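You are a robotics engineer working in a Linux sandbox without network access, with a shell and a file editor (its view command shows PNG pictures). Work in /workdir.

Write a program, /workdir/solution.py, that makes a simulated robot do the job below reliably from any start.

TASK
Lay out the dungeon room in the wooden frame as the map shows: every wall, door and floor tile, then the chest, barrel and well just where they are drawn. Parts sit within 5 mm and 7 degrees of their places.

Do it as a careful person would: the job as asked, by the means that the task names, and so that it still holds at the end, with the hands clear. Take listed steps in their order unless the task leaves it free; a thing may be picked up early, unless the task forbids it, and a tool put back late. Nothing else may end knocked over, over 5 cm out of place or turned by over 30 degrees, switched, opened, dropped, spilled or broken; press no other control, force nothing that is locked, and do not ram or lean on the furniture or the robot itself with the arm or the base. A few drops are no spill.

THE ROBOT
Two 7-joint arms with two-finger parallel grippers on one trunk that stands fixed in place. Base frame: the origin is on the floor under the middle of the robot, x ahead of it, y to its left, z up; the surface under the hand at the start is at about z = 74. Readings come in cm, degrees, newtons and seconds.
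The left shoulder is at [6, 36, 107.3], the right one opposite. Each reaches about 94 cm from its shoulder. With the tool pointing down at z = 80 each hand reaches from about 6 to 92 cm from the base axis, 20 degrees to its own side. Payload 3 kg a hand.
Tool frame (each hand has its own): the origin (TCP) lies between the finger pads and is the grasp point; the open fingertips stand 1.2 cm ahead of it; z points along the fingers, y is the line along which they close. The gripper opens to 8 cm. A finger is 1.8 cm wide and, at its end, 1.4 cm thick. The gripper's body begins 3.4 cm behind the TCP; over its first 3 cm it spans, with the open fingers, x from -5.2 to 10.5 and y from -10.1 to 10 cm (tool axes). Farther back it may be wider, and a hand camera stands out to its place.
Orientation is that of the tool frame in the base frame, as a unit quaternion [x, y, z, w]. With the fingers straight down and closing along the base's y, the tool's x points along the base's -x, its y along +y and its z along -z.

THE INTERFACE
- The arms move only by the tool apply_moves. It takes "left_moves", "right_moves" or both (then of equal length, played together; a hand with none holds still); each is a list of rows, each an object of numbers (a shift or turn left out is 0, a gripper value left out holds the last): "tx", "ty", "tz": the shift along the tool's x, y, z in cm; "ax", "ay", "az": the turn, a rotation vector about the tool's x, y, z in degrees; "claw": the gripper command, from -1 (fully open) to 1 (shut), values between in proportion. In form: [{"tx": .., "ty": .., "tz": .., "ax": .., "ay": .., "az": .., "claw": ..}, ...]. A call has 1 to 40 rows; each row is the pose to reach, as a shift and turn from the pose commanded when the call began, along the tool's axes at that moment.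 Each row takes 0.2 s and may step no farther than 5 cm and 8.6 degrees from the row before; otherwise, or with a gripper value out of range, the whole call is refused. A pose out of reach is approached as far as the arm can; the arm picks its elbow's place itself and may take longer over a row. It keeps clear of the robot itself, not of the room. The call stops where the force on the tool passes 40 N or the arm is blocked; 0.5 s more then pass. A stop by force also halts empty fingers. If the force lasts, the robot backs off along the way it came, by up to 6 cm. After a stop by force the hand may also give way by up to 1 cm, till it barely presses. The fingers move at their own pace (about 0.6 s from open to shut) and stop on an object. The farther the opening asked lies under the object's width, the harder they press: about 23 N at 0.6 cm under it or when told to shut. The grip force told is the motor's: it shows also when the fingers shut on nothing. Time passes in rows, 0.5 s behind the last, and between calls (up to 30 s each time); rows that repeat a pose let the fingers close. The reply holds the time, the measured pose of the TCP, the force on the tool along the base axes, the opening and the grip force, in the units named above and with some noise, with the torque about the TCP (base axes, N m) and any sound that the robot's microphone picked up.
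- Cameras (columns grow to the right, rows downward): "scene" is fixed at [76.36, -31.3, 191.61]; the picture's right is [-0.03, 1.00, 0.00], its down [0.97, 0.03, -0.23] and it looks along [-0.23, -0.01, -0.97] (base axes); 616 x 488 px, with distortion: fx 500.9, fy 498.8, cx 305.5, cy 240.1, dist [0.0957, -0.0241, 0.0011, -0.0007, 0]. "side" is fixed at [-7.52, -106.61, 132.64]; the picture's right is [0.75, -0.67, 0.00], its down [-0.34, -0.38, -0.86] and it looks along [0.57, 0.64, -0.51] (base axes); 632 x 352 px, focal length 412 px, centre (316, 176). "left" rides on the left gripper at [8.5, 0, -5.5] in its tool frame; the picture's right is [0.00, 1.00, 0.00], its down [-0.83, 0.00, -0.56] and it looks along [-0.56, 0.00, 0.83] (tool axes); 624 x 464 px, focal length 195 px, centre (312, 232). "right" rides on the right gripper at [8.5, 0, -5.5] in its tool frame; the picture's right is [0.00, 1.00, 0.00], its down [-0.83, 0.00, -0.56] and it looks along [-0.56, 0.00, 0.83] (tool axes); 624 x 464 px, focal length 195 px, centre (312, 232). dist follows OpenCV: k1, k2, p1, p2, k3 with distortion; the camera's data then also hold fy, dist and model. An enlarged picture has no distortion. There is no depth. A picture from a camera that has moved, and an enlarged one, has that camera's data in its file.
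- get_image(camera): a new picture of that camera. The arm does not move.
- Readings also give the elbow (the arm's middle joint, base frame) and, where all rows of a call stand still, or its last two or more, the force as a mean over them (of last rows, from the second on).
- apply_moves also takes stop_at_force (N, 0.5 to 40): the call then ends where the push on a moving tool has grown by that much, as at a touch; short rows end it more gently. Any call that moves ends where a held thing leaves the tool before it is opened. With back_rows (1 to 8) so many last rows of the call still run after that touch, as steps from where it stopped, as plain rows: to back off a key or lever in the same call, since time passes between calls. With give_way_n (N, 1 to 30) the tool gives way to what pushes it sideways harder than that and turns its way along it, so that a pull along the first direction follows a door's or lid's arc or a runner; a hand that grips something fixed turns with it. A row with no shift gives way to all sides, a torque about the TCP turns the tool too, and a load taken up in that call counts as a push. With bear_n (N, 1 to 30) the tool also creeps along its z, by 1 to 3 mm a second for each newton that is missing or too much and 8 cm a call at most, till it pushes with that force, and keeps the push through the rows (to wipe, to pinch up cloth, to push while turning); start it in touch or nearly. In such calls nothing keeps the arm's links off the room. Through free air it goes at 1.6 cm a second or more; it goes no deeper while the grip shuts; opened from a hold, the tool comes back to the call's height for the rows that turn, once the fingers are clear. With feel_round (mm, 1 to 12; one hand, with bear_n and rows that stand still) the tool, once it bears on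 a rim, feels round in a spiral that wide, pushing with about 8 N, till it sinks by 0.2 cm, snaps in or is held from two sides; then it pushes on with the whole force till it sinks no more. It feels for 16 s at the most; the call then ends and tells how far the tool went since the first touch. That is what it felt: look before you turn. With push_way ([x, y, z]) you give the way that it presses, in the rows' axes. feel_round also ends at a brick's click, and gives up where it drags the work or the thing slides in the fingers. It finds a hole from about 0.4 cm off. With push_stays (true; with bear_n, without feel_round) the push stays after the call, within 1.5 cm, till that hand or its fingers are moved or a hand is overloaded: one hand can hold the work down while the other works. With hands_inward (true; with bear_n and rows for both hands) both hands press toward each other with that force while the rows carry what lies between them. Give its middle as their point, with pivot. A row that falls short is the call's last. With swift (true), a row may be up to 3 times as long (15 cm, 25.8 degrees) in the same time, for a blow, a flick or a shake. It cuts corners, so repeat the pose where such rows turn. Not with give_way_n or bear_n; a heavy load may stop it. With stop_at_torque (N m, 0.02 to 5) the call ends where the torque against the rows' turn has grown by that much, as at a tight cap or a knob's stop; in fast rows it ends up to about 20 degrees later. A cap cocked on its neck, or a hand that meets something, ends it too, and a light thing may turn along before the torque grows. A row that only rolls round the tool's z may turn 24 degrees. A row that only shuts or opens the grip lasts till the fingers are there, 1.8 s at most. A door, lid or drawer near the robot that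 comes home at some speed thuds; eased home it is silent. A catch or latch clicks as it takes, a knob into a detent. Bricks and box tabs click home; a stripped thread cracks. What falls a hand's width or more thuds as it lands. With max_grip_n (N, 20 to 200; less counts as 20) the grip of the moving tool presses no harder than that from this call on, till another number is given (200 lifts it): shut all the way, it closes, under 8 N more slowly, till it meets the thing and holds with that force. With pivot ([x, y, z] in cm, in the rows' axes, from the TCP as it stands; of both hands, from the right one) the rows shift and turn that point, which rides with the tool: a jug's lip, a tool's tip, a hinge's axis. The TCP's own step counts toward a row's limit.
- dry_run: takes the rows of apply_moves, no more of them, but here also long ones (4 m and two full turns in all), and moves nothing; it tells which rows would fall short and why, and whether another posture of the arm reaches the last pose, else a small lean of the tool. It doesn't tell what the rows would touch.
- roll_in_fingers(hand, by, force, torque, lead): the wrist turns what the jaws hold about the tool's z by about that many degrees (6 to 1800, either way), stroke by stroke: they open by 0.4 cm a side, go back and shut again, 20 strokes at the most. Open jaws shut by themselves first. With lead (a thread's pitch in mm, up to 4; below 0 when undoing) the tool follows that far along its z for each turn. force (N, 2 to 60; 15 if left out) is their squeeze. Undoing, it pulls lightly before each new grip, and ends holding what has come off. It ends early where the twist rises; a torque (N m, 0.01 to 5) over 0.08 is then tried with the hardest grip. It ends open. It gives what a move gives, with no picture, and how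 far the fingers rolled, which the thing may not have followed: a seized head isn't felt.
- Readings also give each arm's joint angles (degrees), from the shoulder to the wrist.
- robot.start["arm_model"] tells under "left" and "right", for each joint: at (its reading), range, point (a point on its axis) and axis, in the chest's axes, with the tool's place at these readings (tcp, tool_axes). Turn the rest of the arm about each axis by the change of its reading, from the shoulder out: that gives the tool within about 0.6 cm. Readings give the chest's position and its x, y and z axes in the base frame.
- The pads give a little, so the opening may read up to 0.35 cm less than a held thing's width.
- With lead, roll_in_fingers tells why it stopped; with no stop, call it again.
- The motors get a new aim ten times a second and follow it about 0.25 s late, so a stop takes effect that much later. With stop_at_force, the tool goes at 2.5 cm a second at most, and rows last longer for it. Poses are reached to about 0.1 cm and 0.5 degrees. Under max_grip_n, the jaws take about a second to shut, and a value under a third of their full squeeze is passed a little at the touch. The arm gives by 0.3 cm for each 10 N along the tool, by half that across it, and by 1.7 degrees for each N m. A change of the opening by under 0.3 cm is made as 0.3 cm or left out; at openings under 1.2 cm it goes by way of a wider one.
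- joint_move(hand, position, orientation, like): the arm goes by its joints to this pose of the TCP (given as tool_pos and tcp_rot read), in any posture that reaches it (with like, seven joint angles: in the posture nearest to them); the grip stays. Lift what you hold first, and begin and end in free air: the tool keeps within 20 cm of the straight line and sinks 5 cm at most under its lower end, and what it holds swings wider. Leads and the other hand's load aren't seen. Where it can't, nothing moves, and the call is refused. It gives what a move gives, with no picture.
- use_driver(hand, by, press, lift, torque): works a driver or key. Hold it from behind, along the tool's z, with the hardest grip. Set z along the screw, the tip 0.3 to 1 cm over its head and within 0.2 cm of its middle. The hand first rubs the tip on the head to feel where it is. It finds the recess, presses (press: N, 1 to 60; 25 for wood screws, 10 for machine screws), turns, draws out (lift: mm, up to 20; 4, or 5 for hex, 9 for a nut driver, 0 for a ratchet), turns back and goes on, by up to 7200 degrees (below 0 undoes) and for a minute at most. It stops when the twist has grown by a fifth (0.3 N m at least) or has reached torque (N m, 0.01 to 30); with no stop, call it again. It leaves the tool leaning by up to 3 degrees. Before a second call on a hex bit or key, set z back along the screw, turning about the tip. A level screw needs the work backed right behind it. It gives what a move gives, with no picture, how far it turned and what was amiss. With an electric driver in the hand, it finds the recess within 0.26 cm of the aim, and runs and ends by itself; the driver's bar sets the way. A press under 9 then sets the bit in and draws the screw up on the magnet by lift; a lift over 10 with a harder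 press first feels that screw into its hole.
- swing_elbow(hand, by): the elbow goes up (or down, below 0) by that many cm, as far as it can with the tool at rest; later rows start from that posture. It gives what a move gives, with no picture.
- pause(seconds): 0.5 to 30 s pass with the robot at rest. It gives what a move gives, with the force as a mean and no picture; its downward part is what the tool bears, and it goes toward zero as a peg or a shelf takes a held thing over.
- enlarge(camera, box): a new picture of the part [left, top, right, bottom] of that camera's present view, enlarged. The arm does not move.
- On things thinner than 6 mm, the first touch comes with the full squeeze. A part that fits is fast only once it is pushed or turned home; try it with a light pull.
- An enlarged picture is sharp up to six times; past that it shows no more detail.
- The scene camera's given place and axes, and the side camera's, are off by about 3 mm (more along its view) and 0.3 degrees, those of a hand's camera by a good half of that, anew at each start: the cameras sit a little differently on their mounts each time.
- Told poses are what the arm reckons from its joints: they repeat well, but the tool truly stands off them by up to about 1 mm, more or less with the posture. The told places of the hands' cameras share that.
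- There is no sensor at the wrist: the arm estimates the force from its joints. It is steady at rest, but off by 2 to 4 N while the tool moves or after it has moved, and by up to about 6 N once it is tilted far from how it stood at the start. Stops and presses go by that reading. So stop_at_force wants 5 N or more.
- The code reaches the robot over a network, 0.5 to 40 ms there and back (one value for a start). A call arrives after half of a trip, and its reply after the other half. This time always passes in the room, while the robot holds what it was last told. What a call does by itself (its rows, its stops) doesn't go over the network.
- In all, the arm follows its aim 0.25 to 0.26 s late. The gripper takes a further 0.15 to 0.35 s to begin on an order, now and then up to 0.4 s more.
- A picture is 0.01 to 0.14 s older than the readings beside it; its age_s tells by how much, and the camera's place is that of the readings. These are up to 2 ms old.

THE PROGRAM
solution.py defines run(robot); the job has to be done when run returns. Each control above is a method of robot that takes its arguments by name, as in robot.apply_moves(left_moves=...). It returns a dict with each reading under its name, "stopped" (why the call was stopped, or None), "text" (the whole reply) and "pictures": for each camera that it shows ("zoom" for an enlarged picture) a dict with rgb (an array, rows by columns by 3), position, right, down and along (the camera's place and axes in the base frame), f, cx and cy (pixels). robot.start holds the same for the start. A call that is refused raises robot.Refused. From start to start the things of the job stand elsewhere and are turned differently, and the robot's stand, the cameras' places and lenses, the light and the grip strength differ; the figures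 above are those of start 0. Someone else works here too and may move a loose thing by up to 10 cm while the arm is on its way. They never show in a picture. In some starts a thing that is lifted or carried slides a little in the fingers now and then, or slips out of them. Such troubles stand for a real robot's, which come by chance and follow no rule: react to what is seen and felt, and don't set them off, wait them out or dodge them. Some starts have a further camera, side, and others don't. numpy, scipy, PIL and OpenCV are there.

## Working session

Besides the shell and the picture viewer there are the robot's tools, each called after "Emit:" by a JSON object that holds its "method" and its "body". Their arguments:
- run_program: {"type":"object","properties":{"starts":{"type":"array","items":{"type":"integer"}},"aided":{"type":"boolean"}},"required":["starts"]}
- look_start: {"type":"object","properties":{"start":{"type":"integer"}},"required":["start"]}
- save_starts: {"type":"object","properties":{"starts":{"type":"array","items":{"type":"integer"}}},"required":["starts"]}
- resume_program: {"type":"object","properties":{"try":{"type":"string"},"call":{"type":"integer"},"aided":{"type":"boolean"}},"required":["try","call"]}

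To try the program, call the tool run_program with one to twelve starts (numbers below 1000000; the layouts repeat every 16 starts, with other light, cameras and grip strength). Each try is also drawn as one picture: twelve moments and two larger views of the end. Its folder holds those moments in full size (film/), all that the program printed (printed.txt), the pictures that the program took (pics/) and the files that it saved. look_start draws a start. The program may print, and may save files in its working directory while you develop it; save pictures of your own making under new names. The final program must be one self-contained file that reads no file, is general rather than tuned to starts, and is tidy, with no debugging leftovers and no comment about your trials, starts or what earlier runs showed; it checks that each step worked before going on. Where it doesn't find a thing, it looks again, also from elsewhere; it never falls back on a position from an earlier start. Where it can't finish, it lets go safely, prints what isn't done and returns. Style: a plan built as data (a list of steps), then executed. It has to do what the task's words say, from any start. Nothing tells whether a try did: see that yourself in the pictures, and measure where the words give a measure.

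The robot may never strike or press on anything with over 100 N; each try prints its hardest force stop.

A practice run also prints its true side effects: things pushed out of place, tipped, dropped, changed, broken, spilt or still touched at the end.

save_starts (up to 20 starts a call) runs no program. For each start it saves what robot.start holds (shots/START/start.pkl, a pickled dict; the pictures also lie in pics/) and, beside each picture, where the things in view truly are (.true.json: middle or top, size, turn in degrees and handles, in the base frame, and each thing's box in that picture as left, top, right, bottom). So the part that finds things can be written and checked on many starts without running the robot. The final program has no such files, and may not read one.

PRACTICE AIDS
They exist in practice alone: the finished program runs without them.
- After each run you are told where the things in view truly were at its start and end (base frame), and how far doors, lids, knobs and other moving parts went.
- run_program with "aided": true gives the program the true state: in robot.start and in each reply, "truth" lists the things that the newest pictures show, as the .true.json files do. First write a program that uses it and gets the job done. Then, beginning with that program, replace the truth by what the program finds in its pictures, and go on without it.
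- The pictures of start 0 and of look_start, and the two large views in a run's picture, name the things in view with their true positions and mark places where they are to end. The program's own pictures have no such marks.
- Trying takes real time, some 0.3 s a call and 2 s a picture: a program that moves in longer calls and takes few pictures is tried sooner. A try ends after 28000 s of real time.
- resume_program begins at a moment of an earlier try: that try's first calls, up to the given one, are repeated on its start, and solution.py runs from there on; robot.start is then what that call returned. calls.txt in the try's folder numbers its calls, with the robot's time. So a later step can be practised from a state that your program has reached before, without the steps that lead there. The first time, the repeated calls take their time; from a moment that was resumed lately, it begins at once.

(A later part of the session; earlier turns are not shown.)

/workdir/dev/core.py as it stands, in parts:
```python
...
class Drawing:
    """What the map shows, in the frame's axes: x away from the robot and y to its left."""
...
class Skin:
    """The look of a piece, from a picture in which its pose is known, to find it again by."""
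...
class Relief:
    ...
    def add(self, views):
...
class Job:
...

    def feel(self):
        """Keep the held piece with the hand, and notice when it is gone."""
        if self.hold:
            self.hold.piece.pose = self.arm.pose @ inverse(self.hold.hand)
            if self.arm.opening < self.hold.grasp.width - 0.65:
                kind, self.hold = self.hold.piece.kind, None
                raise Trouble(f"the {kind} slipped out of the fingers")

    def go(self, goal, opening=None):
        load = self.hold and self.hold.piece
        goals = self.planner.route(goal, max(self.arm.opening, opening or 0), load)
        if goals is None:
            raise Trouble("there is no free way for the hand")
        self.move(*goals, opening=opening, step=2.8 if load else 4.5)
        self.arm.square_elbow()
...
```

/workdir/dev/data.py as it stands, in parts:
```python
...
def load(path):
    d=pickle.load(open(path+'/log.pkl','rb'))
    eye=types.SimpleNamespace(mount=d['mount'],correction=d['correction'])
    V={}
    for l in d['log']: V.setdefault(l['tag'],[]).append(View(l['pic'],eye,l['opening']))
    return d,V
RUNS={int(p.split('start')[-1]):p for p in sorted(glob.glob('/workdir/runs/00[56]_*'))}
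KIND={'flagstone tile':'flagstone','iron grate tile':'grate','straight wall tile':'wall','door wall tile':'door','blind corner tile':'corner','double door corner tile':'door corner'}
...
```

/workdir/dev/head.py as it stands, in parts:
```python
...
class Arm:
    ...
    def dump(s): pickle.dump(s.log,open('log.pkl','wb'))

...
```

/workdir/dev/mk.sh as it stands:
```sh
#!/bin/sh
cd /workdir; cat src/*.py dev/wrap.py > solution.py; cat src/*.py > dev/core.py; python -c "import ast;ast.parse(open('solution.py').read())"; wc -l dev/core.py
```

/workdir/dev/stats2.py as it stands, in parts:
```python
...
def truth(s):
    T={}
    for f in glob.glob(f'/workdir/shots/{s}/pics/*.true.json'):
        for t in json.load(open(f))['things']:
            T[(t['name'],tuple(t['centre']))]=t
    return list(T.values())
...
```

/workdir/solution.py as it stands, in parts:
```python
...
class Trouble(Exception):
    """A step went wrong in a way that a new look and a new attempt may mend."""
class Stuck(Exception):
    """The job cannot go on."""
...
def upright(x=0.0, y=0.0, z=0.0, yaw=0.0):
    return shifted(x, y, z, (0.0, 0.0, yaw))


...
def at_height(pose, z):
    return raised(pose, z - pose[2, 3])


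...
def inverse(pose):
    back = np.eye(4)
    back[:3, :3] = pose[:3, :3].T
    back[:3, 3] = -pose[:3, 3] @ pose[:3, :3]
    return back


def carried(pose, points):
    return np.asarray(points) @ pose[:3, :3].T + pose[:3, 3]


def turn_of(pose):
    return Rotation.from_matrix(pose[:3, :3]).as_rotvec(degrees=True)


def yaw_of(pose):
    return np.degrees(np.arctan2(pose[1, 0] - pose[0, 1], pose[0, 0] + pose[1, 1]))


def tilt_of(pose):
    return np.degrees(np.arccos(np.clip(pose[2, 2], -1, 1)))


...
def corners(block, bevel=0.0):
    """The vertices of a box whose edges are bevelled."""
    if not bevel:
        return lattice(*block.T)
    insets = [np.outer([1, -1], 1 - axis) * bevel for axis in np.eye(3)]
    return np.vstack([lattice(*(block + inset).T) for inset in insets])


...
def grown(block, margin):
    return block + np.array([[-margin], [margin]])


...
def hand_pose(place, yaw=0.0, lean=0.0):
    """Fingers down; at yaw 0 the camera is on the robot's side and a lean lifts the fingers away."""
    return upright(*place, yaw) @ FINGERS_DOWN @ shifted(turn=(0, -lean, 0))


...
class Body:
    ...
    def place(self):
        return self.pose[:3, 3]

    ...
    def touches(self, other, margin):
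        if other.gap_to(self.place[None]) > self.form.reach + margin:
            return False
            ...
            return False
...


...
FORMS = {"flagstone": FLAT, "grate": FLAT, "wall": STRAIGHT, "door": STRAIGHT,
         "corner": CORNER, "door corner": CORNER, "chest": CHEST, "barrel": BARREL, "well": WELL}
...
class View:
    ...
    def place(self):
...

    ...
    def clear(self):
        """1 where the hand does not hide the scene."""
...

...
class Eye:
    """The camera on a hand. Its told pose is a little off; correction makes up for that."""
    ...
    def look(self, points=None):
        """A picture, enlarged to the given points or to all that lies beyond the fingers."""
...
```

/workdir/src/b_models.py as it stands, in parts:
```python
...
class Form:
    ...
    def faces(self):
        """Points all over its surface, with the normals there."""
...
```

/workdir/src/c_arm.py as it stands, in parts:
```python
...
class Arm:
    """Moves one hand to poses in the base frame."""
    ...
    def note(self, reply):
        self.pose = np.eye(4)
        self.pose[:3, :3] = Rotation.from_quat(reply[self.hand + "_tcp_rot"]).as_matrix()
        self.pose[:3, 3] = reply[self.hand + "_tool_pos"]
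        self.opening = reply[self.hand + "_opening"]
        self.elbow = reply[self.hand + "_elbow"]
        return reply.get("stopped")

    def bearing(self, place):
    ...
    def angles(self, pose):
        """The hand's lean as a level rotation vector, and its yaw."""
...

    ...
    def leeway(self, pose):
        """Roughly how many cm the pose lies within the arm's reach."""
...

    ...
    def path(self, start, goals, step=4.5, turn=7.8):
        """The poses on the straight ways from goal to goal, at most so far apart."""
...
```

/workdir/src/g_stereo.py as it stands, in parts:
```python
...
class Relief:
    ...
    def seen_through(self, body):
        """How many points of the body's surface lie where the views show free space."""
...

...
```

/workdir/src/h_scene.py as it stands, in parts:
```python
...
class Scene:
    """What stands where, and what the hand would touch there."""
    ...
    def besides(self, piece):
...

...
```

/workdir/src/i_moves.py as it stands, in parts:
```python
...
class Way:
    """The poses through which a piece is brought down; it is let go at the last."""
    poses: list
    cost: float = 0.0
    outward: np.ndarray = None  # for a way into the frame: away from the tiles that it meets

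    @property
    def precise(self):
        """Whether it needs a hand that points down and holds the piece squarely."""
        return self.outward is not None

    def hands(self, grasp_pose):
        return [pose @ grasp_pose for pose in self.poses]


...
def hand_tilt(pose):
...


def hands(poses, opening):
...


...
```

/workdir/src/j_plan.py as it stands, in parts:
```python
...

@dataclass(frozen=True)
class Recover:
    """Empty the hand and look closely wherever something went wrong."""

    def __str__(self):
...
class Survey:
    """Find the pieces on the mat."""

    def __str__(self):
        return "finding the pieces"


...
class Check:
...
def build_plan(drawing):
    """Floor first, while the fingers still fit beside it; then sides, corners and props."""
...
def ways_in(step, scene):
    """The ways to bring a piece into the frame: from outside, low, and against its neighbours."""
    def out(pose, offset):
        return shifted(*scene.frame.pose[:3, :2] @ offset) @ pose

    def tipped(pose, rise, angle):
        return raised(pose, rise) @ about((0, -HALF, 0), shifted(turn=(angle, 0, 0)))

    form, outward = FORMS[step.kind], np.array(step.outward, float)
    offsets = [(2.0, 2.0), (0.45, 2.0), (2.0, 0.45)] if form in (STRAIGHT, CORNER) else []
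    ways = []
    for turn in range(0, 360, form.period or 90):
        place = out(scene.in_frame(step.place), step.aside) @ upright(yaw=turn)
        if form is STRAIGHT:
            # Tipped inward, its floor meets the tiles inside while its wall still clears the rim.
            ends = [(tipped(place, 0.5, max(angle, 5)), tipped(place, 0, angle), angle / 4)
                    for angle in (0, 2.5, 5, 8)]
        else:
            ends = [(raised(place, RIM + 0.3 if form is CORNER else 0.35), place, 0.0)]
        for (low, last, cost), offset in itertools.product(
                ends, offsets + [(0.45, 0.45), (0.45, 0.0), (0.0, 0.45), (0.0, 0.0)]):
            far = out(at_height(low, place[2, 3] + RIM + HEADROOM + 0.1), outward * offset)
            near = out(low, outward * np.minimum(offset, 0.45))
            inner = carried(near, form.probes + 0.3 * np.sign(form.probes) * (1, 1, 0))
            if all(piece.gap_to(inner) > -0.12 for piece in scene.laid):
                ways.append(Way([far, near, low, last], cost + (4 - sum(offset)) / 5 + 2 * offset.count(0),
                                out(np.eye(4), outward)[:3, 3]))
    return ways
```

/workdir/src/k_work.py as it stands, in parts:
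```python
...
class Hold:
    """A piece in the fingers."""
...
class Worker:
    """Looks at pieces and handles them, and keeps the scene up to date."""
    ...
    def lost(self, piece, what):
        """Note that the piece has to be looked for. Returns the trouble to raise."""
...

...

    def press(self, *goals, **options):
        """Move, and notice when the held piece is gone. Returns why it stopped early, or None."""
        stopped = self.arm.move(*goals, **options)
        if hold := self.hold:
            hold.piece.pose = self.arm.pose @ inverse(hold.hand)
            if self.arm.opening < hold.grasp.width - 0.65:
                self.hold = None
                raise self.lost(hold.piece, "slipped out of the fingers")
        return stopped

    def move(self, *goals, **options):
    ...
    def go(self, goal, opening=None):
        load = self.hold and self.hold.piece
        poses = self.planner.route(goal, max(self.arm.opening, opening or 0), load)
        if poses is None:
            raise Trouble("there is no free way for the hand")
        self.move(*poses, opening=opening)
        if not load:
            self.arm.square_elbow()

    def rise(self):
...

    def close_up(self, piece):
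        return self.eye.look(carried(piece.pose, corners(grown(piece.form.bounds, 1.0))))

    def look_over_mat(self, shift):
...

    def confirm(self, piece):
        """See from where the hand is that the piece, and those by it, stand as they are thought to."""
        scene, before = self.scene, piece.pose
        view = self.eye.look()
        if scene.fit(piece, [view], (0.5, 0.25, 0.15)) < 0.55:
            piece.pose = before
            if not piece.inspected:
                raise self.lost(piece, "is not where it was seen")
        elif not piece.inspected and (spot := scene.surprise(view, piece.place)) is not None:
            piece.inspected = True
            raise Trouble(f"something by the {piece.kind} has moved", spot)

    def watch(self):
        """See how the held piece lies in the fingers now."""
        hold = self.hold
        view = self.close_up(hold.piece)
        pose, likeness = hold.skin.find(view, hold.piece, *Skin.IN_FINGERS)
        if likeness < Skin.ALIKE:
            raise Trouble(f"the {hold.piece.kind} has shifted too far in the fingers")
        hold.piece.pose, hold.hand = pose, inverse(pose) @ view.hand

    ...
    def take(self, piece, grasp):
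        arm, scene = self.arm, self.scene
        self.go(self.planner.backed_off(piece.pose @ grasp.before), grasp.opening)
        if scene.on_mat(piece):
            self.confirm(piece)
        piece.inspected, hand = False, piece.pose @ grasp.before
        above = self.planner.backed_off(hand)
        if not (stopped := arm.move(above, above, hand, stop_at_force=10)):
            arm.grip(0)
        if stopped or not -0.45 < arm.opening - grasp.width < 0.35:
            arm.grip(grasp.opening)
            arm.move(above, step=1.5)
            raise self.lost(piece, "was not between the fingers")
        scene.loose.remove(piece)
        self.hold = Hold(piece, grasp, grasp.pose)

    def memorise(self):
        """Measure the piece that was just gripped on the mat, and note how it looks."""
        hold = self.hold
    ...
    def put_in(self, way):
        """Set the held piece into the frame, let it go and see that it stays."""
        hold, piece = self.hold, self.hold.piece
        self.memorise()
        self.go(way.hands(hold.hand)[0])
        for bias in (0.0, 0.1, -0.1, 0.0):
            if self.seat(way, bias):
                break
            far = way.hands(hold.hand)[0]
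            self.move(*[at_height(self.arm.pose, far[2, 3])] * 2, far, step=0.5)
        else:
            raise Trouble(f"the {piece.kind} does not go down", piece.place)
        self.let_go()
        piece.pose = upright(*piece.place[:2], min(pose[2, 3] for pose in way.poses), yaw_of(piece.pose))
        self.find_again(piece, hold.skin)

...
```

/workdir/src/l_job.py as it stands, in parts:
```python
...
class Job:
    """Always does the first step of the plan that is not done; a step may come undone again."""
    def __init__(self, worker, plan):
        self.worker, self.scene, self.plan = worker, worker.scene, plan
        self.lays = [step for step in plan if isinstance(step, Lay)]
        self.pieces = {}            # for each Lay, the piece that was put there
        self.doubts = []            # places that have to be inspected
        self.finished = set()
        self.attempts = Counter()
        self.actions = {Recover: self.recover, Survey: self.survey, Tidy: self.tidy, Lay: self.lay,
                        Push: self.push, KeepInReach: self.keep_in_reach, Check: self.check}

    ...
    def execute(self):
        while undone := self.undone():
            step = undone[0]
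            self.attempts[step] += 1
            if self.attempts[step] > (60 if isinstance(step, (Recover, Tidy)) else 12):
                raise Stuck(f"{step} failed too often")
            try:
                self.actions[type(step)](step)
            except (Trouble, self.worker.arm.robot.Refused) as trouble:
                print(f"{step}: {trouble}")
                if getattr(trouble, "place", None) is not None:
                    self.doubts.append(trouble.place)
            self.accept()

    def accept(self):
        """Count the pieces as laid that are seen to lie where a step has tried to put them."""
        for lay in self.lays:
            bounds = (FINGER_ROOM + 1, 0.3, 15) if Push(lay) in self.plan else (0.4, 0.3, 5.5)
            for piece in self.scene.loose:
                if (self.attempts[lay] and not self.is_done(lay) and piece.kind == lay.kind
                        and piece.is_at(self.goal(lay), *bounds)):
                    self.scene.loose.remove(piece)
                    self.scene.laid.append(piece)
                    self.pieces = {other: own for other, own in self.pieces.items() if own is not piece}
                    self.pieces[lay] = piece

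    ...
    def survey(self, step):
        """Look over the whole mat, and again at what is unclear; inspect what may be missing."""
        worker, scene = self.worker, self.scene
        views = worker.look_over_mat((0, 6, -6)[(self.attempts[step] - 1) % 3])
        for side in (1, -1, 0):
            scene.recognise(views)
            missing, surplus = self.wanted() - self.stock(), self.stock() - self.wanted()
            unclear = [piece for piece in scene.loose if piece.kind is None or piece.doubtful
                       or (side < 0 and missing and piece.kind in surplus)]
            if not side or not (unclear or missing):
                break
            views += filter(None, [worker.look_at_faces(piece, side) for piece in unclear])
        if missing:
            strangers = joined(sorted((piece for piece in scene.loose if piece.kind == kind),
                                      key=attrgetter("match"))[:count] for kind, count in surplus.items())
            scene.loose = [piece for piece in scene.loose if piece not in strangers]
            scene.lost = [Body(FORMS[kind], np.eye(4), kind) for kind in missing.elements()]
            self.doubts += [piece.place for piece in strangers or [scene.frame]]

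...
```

```bash
cd /workdir && awk '{print $4}' runs/009_start0/calls.txt | sort | uniq -c; python - <<'E'
def sub(f,a,b,n=1):
    s=open(f).read(); assert s.count(a)>=1,(f,a); open(f,'w').write(s.replace(a,b) if n==0 else s.replace(a,b,n))
f='src/k_work.py'
sub(f,'''    def press(self, *goals, **options):
        """Move, and notice when the held piece is gone. Returns why it stopped early, or None."""
        stopped = self.arm.move(*goals, **options)
        if hold := self.hold:
            hold.piece.pose = self.arm.pose @ inverse(hold.hand)
            if self.arm.opening < hold.grasp.width - 0.65:
                self.hold = None
                raise self.lost(hold.piece, "slipped out of the fingers")
        return stopped
''','''    def feel(self):
        """Keep the held piece with the hand, and notice when it is gone."""
        if hold := self.hold:
            hold.piece.pose = self.arm.pose @ inverse(hold.hand)
            if self.arm.opening < hold.grasp.width - 0.65 or self.arm.dropped:
                self.hold = None
                raise self.lost(hold.piece, "slipped out of the fingers")

    def press(self, *goals, **options):
        """Move where a stop is no trouble. Returns why it stopped early, or None."""
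        stopped = self.arm.move(*goals, **options)
        self.feel()
        return stopped
''')
sub(f,'''        self.move(*poses, opening=opening)
        if not load:
            self.arm.square_elbow()
''','''        self.move(*poses, opening=opening, step=2.8 if load else 4.5)
        self.arm.square_elbow()
        self.feel()
''')
sub(f,'''    def close_up(self, piece):
        return self.eye.look(carried(piece.pose, corners(grown(piece.form.bounds, 1.0))))
''','''    def close_up(self, piece, margin=1.0):
        return self.eye.look(carried(piece.pose, corners(grown(piece.form.bounds, margin))))
''')
sub(f,'''    def confirm(self, piece):
        """See from where the hand is that the piece, and those by it, stand as they are thought to."""
        scene, before = self.scene, piece.pose
        view = self.eye.look()
''','''    def confirm(self, piece, view):
        """See that the piece, and those by it, stand as they are thought to."""
        scene, before = self.scene, piece.pose
''')
sub(f,'''            self.confirm(piece)
        piece.inspected''','''            self.confirm(piece, self.eye.look())
        piece.inspected''')
sub(f,'''        self.confirm(piece)

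    def carry_out''','''        self.confirm(piece, self.close_up(piece, 2.5))

    def carry_out''')
sub(f,'''        view = self.close_up(hold.piece)
        pose, likeness = hold.skin''','''        view = self.close_up(hold.piece)
        self.feel()
        pose, likeness = hold.skin''')
sub(f,'''        self.hold = Hold(piece, grasp, grasp.pose)
''','''        self.hold = Hold(piece, grasp, grasp.pose)
        if not grasp.square:
            self.feel()
''')
sub(f,'min(pose[2, 3] for pose in way.poses)','way.level')
sub('src/i_moves.py','''    outward: np.ndarray = None  # for a way into the frame: away from the tiles that it meets
''','''    outward: np.ndarray = None  # for a way into the frame: away from the tiles that it meets,
    level: float = None         # and the height at which the piece comes to rest
''')
sub('src/j_plan.py','out(np.eye(4), outward)[:3, 3]))','out(np.eye(4), outward)[:3, 3], place[2, 3]))')
sub('src/c_arm.py','''        return reply.get("stopped")
''','''        self.dropped = "left the tool" in (reply.get("stopped") or "")
        return reply.get("stopped")
''')
f='src/l_job.py'
sub(f,'''        self.finished = set()
        self.attempts = Counter()
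''','''        self.tried, self.finished = set(), set()
        self.attempts = Counter()   # for each step, while so many pieces are laid
''')
sub(f,'''            self.attempts[step] += 1
            if self.attempts[step] > (60 if isinstance(step, (Recover, Tidy)) else 12):
                raise Stuck(f"{step} failed too often")
''','''            self.tried.add(step)
            self.attempts[step, len(self.scene.laid)] += 1
            if self.attempts[step, len(self.scene.laid)] > step.patience:
                raise Stuck(f"{step} failed too often")
''')
sub(f,'(self.attempts[lay] and not','(lay in self.tried and not')
sub(f,'(self.attempts[step] - 1) % 3','(self.attempts[step, len(scene.laid)] - 1) % 3')
sub(f,'(0.4, 0.3, 5.5)','(0.38, 0.3, 5.5)')
s=open('src/j_plan.py').read()
s=s.replace('''@dataclass(frozen=True)
class Recover:
    """Empty the hand and look closely wherever something went wrong."""
''','''class Step:
    patience = 10               # how often it is tried before the job is given up


@dataclass(frozen=True)
class Recover:
    """Empty the hand and look closely wherever something went wrong."""
    patience = 30
''')
s=s.replace('''    """Find the pieces on the mat."""
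''','''    """Find the pieces on the mat."""
    patience = 4
''')
for c in 'Recover Survey Tidy KeepInReach Lay Push Check'.split(): s=s.replace(f'class {c}:',f'class {c}(Step):')
open('src/j_plan.py','w').write(s)
E
cat > dev/wrap.py <<'E'


# ---- development logging (not part of the final program)
import pickle, time, traceback, io, base64, zlib
np.set_printoptions(suppress=True, linewidth=200, precision=2)
_out=open('log.txt','w'); _log=[]; _S={'n':0,'clock':0,'calls':0}; _snaps=[]; _RESUME=None
def P(*a): print(f"[{_S['clock']:.0f} p{_S['n']-1}]",*a,file=_out,flush=True)
def _p(T): return np.r_[T[:3,3],turn_of(T)].round(2)
def _q(T): return f'({T[0,3]:.1f},{T[1,3]:.1f},{T[2,3]:.1f} y{yaw_of(T):.0f} t{tilt_of(T):.0f})'
def _wrap(cls,name,after=None,before=None):
    f=getattr(cls,name)
    def g(*a,**k):
        if before: before(*a,**k)
        t=time.time(); r=f(*a,**k)
        if after: after(r,time.time()-t,*a,**k)
        return r
    setattr(cls,name,g)
def _note(r,t,arm,reply):
    _S['clock']=reply.get('clock',0); _S['reply']=reply
    if r: P('  STOP',r[:110],arm.pose[:3,3],reply.get(arm.hand+'_ft_force'),arm.opening)
    if 'sound' in reply.get('text','') or 'thud' in reply.get('text',''): P('  SOUND',[l for l in reply['text'].split('\n') if 'sound' in l or 'thud' in l])
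_wrap(Arm,'note',_note)
def _look(v,t,eye,*a):
    v.n=_S['n']; _S['n']+=1
    _log.append(dict(tag='view',n=v.n,opening=v.opening,pic=dict(rgb=cv2.imencode('.png',v.rgb.astype(np.uint8))[1],f=v.focal,cx=v.centre[0]+.5,cy=v.centre[1]+.5,right=v.told[:3,0],down=v.told[:3,1],along=v.told[:3,2],position=v.told[:3,3])))
_wrap(Eye,'look',_look)
def _mv(r,t,arm,*g,**k):
    if r=='the hand fell short': P('  SHORT',_p(g[-1]),_p(arm.pose),_S['reply'].get(arm.hand+'_joint angles'),_S['reply']['text'][:200])
_wrap(Arm,'move',_mv)
_wrap(Arm,'grip',lambda r,t,arm,o:P('  grip',round(o,2),'->',arm.opening,_S['reply'].get(arm.hand+'_finger_force'),_S['reply'].get(arm.hand+'_ft_force')))
_wrap(Arm,'reaches',lambda r,t,arm,*g:r or P('  dry run refuses',g[-1][:3,3],arm.angles(g[-1]),round(arm.leeway(g[-1]),1),'from',arm.pose[:3,3],arm.angles(arm.pose),_S['dry'][:400]))
def _state(sc): return dict(laid=[(p.kind,p.pose) for p in sc.laid],loose=[(p.kind,p.pose) for p in sc.loose],lost=[(p.kind,p.pose) for p in sc.lost])
def _rec(r,t,sc,views):
    P(f'recognise {t:.0f}s',len(sc.loose),' '.join(f'{p.kind}{"?"*int(p.doubtful)}({p.place[0]:.1f},{p.place[1]:.1f},{yaw_of(p.pose):.0f}{"T"*int(tilt_of(p.pose)>5)})' for p in sc.loose))
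    _log.append(dict(tag='survey',views=[v.n for v in views],**_state(sc)))
_wrap(Scene,'recognise',_rec)
def _rev0(sc,relief,place):
    _S['rev']={p:p.pose for p in sc.laid+sc.loose+sc.lost}
    _log.append(dict(tag='revise',views=[v.n for v in relief.views],place=place,**_state(sc)))
    P('  through',[(p.kind,round(relief.seen_through(p)/len(p.form.faces[0]),3)) for p in sc.laid+sc.loose if relief.seen_through(p)>0.03*len(p.form.faces[0])])
_wrap(Scene,'revise',lambda r,t,sc,rel,pl:P(f' REVISE {t:.0f}s at',pl.round(1),[v.n for v in rel.views],[f'{p.kind}{_q(w)}->{_q(p.pose)}' for p,w in _S['rev'].items() if p.pose is not w],'lost',[p.kind for p in sc.lost]),_rev0)
def _fit(r,t,sc,p,views,*o):
    if len(views)==1 and o[:1]!=((0.25,0.15),):
        d=inverse(_S['was'])@p.pose; P(f'  fit {r:.2f} moved',_p(d)[[0,1,5]]); _log.append(dict(tag='fit',view=views[0].n,kind=p.kind,was=_S['was'],pose=p.pose,loose=[(q.kind,q.pose) for q in sc.besides(p)],laid=[(q.kind,q.pose) for q in sc.laid]))
_wrap(Scene,'fit',_fit,lambda sc,p,*a:_S.update(was=p.pose))
_wrap(Skin,'__init__',lambda r,t,s,v,p:setattr(s,'ref',(v.n,p.pose)))
def _find(r,t,s,v,p,m,*a,**k):
    P(f'  skin {r[1]:.2f} in hand axes',_p(inverse(v.hand)@r[0]@inverse(p.pose)@v.hand),'at',_p(inverse(_S['job'].scene.frame.pose)@r[0]))
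    _log.append(dict(tag='skin',ref=s.ref,view=v.n,kind=p.kind,was=p.pose,pose=r[0],like=r[1],held=m is Skin.IN_FINGERS[0]))
_wrap(Skin,'find',_find)
def _co(w,m):
    a=w.arm; P(' MOVE',m.piece.kind,_q(m.piece.pose),'hand',a.angles(m.piece.pose@m.grasp.pose).round(),'->',_q(m.way.poses[-1]),a.angles(m.way.poses[-1]@m.grasp.pose).round(),f'w{m.grasp.width:.2f} c{m.grasp.cost:.1f} s{m.grasp.skew},{m.grasp.sweep} way{m.way.cost:.1f}','' if m.way.precise else 'ASIDE')
_wrap(Worker,'carry_out',None,_co)
_wrap(Worker,'seat',lambda r,t,j,way,*a:P('  seat',r,_p(inverse(way.poses[-1])@j.hold.piece.pose),_S['reply'].get('right_ft_force')))
for _n in ('recover','survey','tidy','lay','push','keep_in_reach','check'):
    _wrap(Job,_n,None,lambda j,s:P('STEP',f"#{len(_snaps)-1}",s))
class _Pk(pickle.Pickler):
    def persistent_id(self,o):
        if isinstance(o,(Form,type)):
            for k,v in globals().items():
                if v is o and not k.startswith('_') and (isinstance(o,Form) or o.__module__==Job.__module__): return k
class _Up(pickle.Unpickler):
    def persistent_load(self,k): return globals()[k]
def _snap(job):
    _S['job']=job; w=job.worker; f=io.BytesIO()
    _Pk(f).dump(dict(job={k:v for k,v in vars(job).items() if k not in('worker','actions')},setbacks=w.planner.setbacks,hold=w.hold,shoulder=w.arm.shoulder,eye=dict(mount=w.eye.mount,correction=w.eye.correction,whole=dict(rgb=np.zeros(w.eye.whole['rgb'].shape,np.uint8),**{k:w.eye.whole[k] for k in('f','cx','cy')}))))
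    _snaps.append((_S['calls'],_S['clock'],zlib.compress(f.getvalue())))
_wrap(Job,'execute',None,_snap)
_wrap(Job,'accept',lambda r,t,j:_snap(j))
_ti=Trouble.__init__
def _tinit(self,*a): _ti(self,*a); P('TROUBLE',*a)
Trouble.__init__=_tinit
class _Proxy:
    def __init__(s,r): s.r=r; s.start=r.start; s.Refused=r.Refused
    def __getattr__(s,n):
        def f(**k):
            try: r=getattr(s.r,n)(**k)
            except s.Refused as e: P('REFUSED',n,e); raise
            if n=='dry_run': _S['dry']=r['text']
            else: _S['calls']+=1
            return r
        return f
def _resumed(robot):
    d=_Up(io.BytesIO(zlib.decompress(base64.b64decode(_RESUME[1])))).load(); _S['calls']=_RESUME[0]
    arm=Arm.__new__(Arm); arm.robot,arm.hand,arm.shoulder=robot,'right',d['shoulder']; arm.note(robot.start)
    eye=Eye.__new__(Eye); vars(eye).update(d['eye'],robot=robot,arm=arm)
    w=Worker(arm,eye,d['job']['scene']); w.planner.setbacks,w.hold=d['setbacks'],d['hold']
    job=Job(w,d['job']['plan']); vars(job).update(d['job']); job.attempts.clear(); _S['job']=job
    _hook(job)
    try: job.execute(); print('done')
    except Stuck as e: print('Stuck',e)
    arm.move(at_height(arm.pose,90),hand_pose((45,-36,102)))
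def _hook(job): pass
_run=run
def run(robot):
    t=time.time()
    try: (_resumed if _RESUME else _run)(_Proxy(robot))
    except Exception: P(traceback.format_exc()); raise
    finally:
        j=_S.get('job'); P('real time',round(time.time()-t))
        if j: pickle.dump(dict(log=_log,snaps=_snaps,mount=j.worker.eye.mount,correction=j.worker.eye.correction,frame=j.scene.frame.pose,board=j.scene.board.pose,end=_state(j.scene)),open('log.pkl','wb'))
E
cat > dev/resume.py <<'E'
import sys,pickle,base64,subprocess,glob
run,k=sys.argv[1],int(sys.argv[2]); run=glob.glob(f'/workdir/runs/{run}*')[0]
calls,clock,blob=pickle.load(open(run+'/log.pkl','rb'))['snaps'][k]
subprocess.run('/workdir/dev/mk.sh')
with open('/workdir/solution.py','a') as f:
    f.write(f'_RESUME=({calls},{base64.b64encode(blob)!r})\n')
    if sys.argv[3:]: f.write(open(sys.argv[3]).read())
print(run,'call',calls,clock,[l for l in open(run+'/calls.txt') if l.split()[0]==str(calls)])
E
cat > dev/t10.py <<'E'
from data import *
import time,os,core
class FakeArm(Arm):
    def __init__(s): s.shoulder=np.array([6,-36,107.3]); s.pose=hand_pose((55,-36,100)); s.opening=8; s.hand='right'; s.dropped=False; s.robot=types.SimpleNamespace(Refused=KeyError); s.rows_=0; s.w=None
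    def reaches(s,*g): return True
    def move(s,*g,opening=None,step=4.5,**k):
        P=s.path(s.pose,g,step); s.rows_+=len(P)+3; s.pose=g[-1]; s.opening=opening or s.opening; s.last=P
    def grip(s,o): s.opening=o or s.w
    def square_elbow(s): pass
D=Drawing({(0, 2), (3, 3), (2, 0)},{(2, 1)},{'chest':(2.6,2.6,90),'barrel':(-2.58,2.58,0),'well':(-2.58,-2.58,0)})
class Sim(Worker):
    notes=None
    def confirm(s,*a): pass
    def close_up(s,*a): pass
    def watch(s): pass
    def memorise(s): pass
    def find_again(s,*a): pass
    def inspect(s,place):
        for p in list(s.scene.lost):
            if tilt_of(p.pose)<46: p.pose=upright(*p.place[:2],s.scene.table,yaw_of(p.pose))
            s.scene.lost.remove(p); s.scene.loose.append(p)
    def go(s,goal,opening=None):
        a=s.arm.pose; load=s.hold and s.hold.piece; super().go(goal,opening)
        P=s.arm.last
        if load:
            top=max(Body(load.form,q@inverse(s.hold.hand)).bottom for q in P)-s.scene.table
            s.tops.append(round(top,1))
        for q in P[1:-2]:
            B=hands([q],s.arm.opening)+([Body(load.form,q@inverse(s.hold.hand))] if load else [])
            hit=[o.kind for o in s.scene.bodies for b in B if b.touches(o,-0.02)]
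            if hit: s.notes.append(f'HIT {hit} {q[:3,3].round(1)}'); break
    def carry_out(s,m):
        p,g,way=m.piece,m.grasp,m.way; h=p.pose@g.before; s.arm.w=g.width
        if hand_tilt(h)>1 or g.cost or not way.precise or way.cost>1.5: s.notes.append(f'{p.kind}{p.place[:2].round()} lean {hand_tilt(h):.0f}/{hand_tilt(way.poses[-1]@g.pose):.0f} c{g.cost:.1f} s{g.skew},{g.sweep} lw{s.arm.leeway(h):.1f} w{way.cost:.1f}'+('' if way.precise else f' ASIDE {way.poses[-1][:2,3].round()} t{tilt_of(way.poses[-1]):.0f}'))
        super().carry_out(m)
core.Skin.__init__=lambda *a:None
def scene_of(st):
    fr,b,props=pickle.load(open(f'/workdir/dev/cache{st}.pkl','rb')); sc=Scene(fr,b)
    sc.loose=[Body(FORMS[k],p,k) for k,p in props]+[Body(FORMS[KIND[T['name']]],upright(*T['centre'][:2],sc.table,T['yaw']),KIND[T['name']]) for T in truth(st)]
    return sc
def job_of(sc):
    w=Sim(FakeArm(),types.SimpleNamespace(look=lambda *a:None),sc); w.notes=[]; w.tops=[]
    return Job(w,build_plan(D))
if __name__=='__main__':
  for st in (map(int,sys.argv[1:]) if sys.argv[1:] else RUNS):
    j=job_of(scene_of(st)); t=time.time()
    try: j.execute()
    except Stuck as e: j.worker.notes.append(f'FAIL {e}')
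    print(st,round(time.time()-t),'s; rows',j.worker.arm.rows_,j.worker.notes,[float(x) for x in j.worker.tops],flush=True)
E
python dev/t10.py 0 8
```

```text
    318 apply_moves
     33 dry_run
    223 enlarge
     36 swing_elbow
0 25 s; rows 1842 ['well[ 64. -69.] lean 0/0 c0.0 s0,0 lw10.8 w0.0 ASIDE [ 60. -81.] t0', 'chest[ 55. -10.] lean 0/0 c0.0 s0,0 lw11.0 w0.0 ASIDE [34.  6.] t0', 'barrel[ 47. -87.] lean 0/0 c0.0 s0,0 lw13.4 w0.0 ASIDE [ 47. -82.] t0', 'flagstone[ 76. -63.] lean 0/0 c1.9 s0,0 lw5.3 w0.6'] [1.8, 1.8, 1.8, 2.9, 3.1, 3.1, 7.0, 3.1, 2.8, 7.0, 3.1, 2.8, 2.8, 2.8, 2.8, 3.7, 2.9, 2.9, 2.9, 8.1, 8.1, 8.1]
8 28 s; rows 1968 ['well[ 61. -79.] lean 0/0 c0.0 s0,0 lw9.0 w0.0 ASIDE [ 34. -84.] t0', 'chest[ 52. -21.] lean 0/0 c0.5 s0,0 lw13.3 w0.0 ASIDE [ 28. -11.] t0', 'barrel[ 43. -42.] lean 0/0 c0.0 s0,0 lw13.2 w0.0 ASIDE [ 38. -45.] t0', 'flagstone[44.  5.] lean 0/0 c1.9 s0,0 lw7.9 w0.6', 'wall[75. -6.] lean 0/0 c2.0 s0,0 lw3.0 w0.0', 'corner[ 88. -66.] lean 38/38 c2.0 s0,0 lw0.2 w0.0 ASIDE [ 68. -69.] t0'] [1.8, 2.2, 1.8, 2.9, 4.3, 5.2, 7.0, 3.2, 3.1, 3.1, 8.1, 2.8, 2.8, 2.8, 3.3, 2.9, 8.1, 2.9, 1.8, 2.9, 8.1, 8.1, 8.1]
```

```bash
cd /workdir && sed -i 's/sc.loose=\[Body(FORMS\[k\],p,k) for k,p in props\]/sc.loose=[Body(FORMS[k],at_height(p,sc.table),k) for k,p in props]/' dev/t10.py && (python dev/t10.py 0 2 6 8 > /tmp/a.txt 2>&1 & python dev/t10.py 10 12 13 14 > /tmp/b.txt 2>&1; wait; cat /tmp/a.txt /tmp/b.txt)
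```

```text
0 21 s; rows 1621 ['flagstone[ 76. -63.] lean 0/0 c1.9 s0,0 lw5.3 w0.6'] [2.9, 3.1, 3.1, 7.0, 3.1, 2.8, 7.0, 3.1, 2.8, 2.8, 2.8, 2.8, 3.7, 2.9, 2.9, 2.9, 8.1, 8.1, 8.1]
2 19 s; rows 1607 ['flagstone[ 74. -80.] lean 8/8 c2.9 s0,0 lw2.2 w0.6', 'wall[82. -0.] lean 30/30 c2.0 s0,0 lw0.5 w0.0 ASIDE [63.  5.] t0'] [2.9, 3.1, 3.4, 4.8, 3.1, 3.1, 3.1, 4.1, 2.8, 2.8, 1.8, 2.8, 2.8, 8.1, 8.1, 2.9, 2.9, 8.1, 8.1, 8.1]
6 38 s; rows 1735 ['flagstone[ 49. -62.] lean 0/0 c1.9 s0,0 lw25.6 w0.6', 'wall[90. -6.] lean 17/8 c14.5 s-15,-1 lw0.1 w0.0 ASIDE [60.  9.] t0', 'corner[ 84. -74.] lean 23/22 c2.0 s0,0 lw0.8 w2.7', 'barrel[ 83. -61.] lean 23/22 c3.0 s6,0 lw0.1 w0.0 ASIDE [ 70. -64.] t0', 'well[ 72. -51.] lean 10/8 c3.0 s-6,0 lw8.1 w0.0 ASIDE [ 67. -63.] t0'] [2.9, 3.1, 3.1, 3.1, 3.4, 2.8, 2.8, 2.8, 2.8, 2.8, 5.3, 2.8, 2.8, 8.1, 2.9, 2.9, 8.2, 8.1, 1.8, 8.1, 2.8, 8.1]
8 25 s; rows 1763 ['flagstone[44.  5.] lean 0/0 c1.9 s0,0 lw7.9 w0.6', 'wall[75. -6.] lean 0/0 c2.0 s0,0 lw3.0 w0.0', 'corner[ 88. -66.] lean 38/38 c2.0 s0,0 lw0.2 w0.0 ASIDE [ 67. -63.] t0', 'chest[ 52. -21.] lean 8/8 c0.0 s0,0 lw25.8 w0.0 ASIDE [ 48. -14.] t0'] [2.9, 4.3, 5.2, 7.0, 3.2, 3.1, 3.1, 8.1, 2.8, 3.2, 3.4, 2.8, 2.9, 8.1, 4.0, 1.8, 2.9, 2.4, 8.1, 8.1, 8.1]
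keeping the well in reach: the well cannot be taken where it lies
keeping the well in reach: the well cannot be taken where it lies
keeping the well in reach: the well cannot be taken where it lies
keeping the well in reach: the well cannot be taken where it lies
keeping the well in reach: the well cannot be taken where it lies
keeping the well in reach: the well cannot be taken where it lies
keeping the well in reach: the well cannot be taken where it lies
keeping the well in reach: the well cannot be taken where it lies
keeping the well in reach: the well cannot be taken where it lies
keeping the well in reach: the well cannot be taken where it lies
10 100 s; rows 341 ['flagstone[45. -6.] lean 0/0 c1.9 s0,0 lw24.0 w0.6', 'FAIL keeping the well in reach failed too often'] [2.9, 3.1, 3.1, 4.3]
12 16 s; rows 1635 ['flagstone[79. -9.] lean 0/0 c1.9 s0,0 lw0.8 w0.6', 'wall[87.  2.] lean 38/38 c3.0 s0,0 lw0.9 w0.0 ASIDE [70. -8.] t0', 'chest[ 52. -21.] lean 0/0 c0.5 s0,0 lw10.5 w0.6'] [7.0, 3.1, 4.0, 3.1, 2.8, 2.8, 3.1, 2.8, 2.8, 2.8, 1.8, 3.3, 2.8, 2.9, 2.9, 2.9, 2.9, 8.1, 8.1, 8.1]
13 15 s; rows 1708 ['flagstone[ 73. -21.] lean 0/0 c1.9 s0,0 lw8.2 w0.6', 'door[ 85. -71.] lean 24/22 c11.0 s8,1 lw0.2 w0.0 ASIDE [ 51. -86.] t0', 'corner[79. -0.] lean 8/8 c0.0 s0,0 lw2.0 w0.0'] [2.9, 3.1, 3.1, 3.1, 3.1, 2.8, 3.1, 3.1, 2.8, 2.8, 7.2, 3.3, 2.8, 2.9, 2.9, 2.9, 2.9, 8.1, 8.1, 8.1]
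14 19 s; rows 1664 ['flagstone[ 37. -39.] lean 0/0 c1.9 s0,0 lw9.5 w0.6', 'wall[ 76. -60.] lean 8/8 c0.0 s0,0 lw2.7 w0.0', 'corner[81. 13.] lean 45/45 c0.0 s0,0 lw0.2 w0.0 ASIDE [65.  1.] t0'] [2.9, 3.1, 3.1, 3.1, 3.1, 2.8, 2.8, 2.8, 2.8, 2.8, 10.0, 2.8, 7.2, 8.1, 2.9, 1.8, 2.9, 8.1, 8.1, 8.1]
```

```bash
cd /workdir && dev/mk.sh
```

```text
2275 dev/core.py
```

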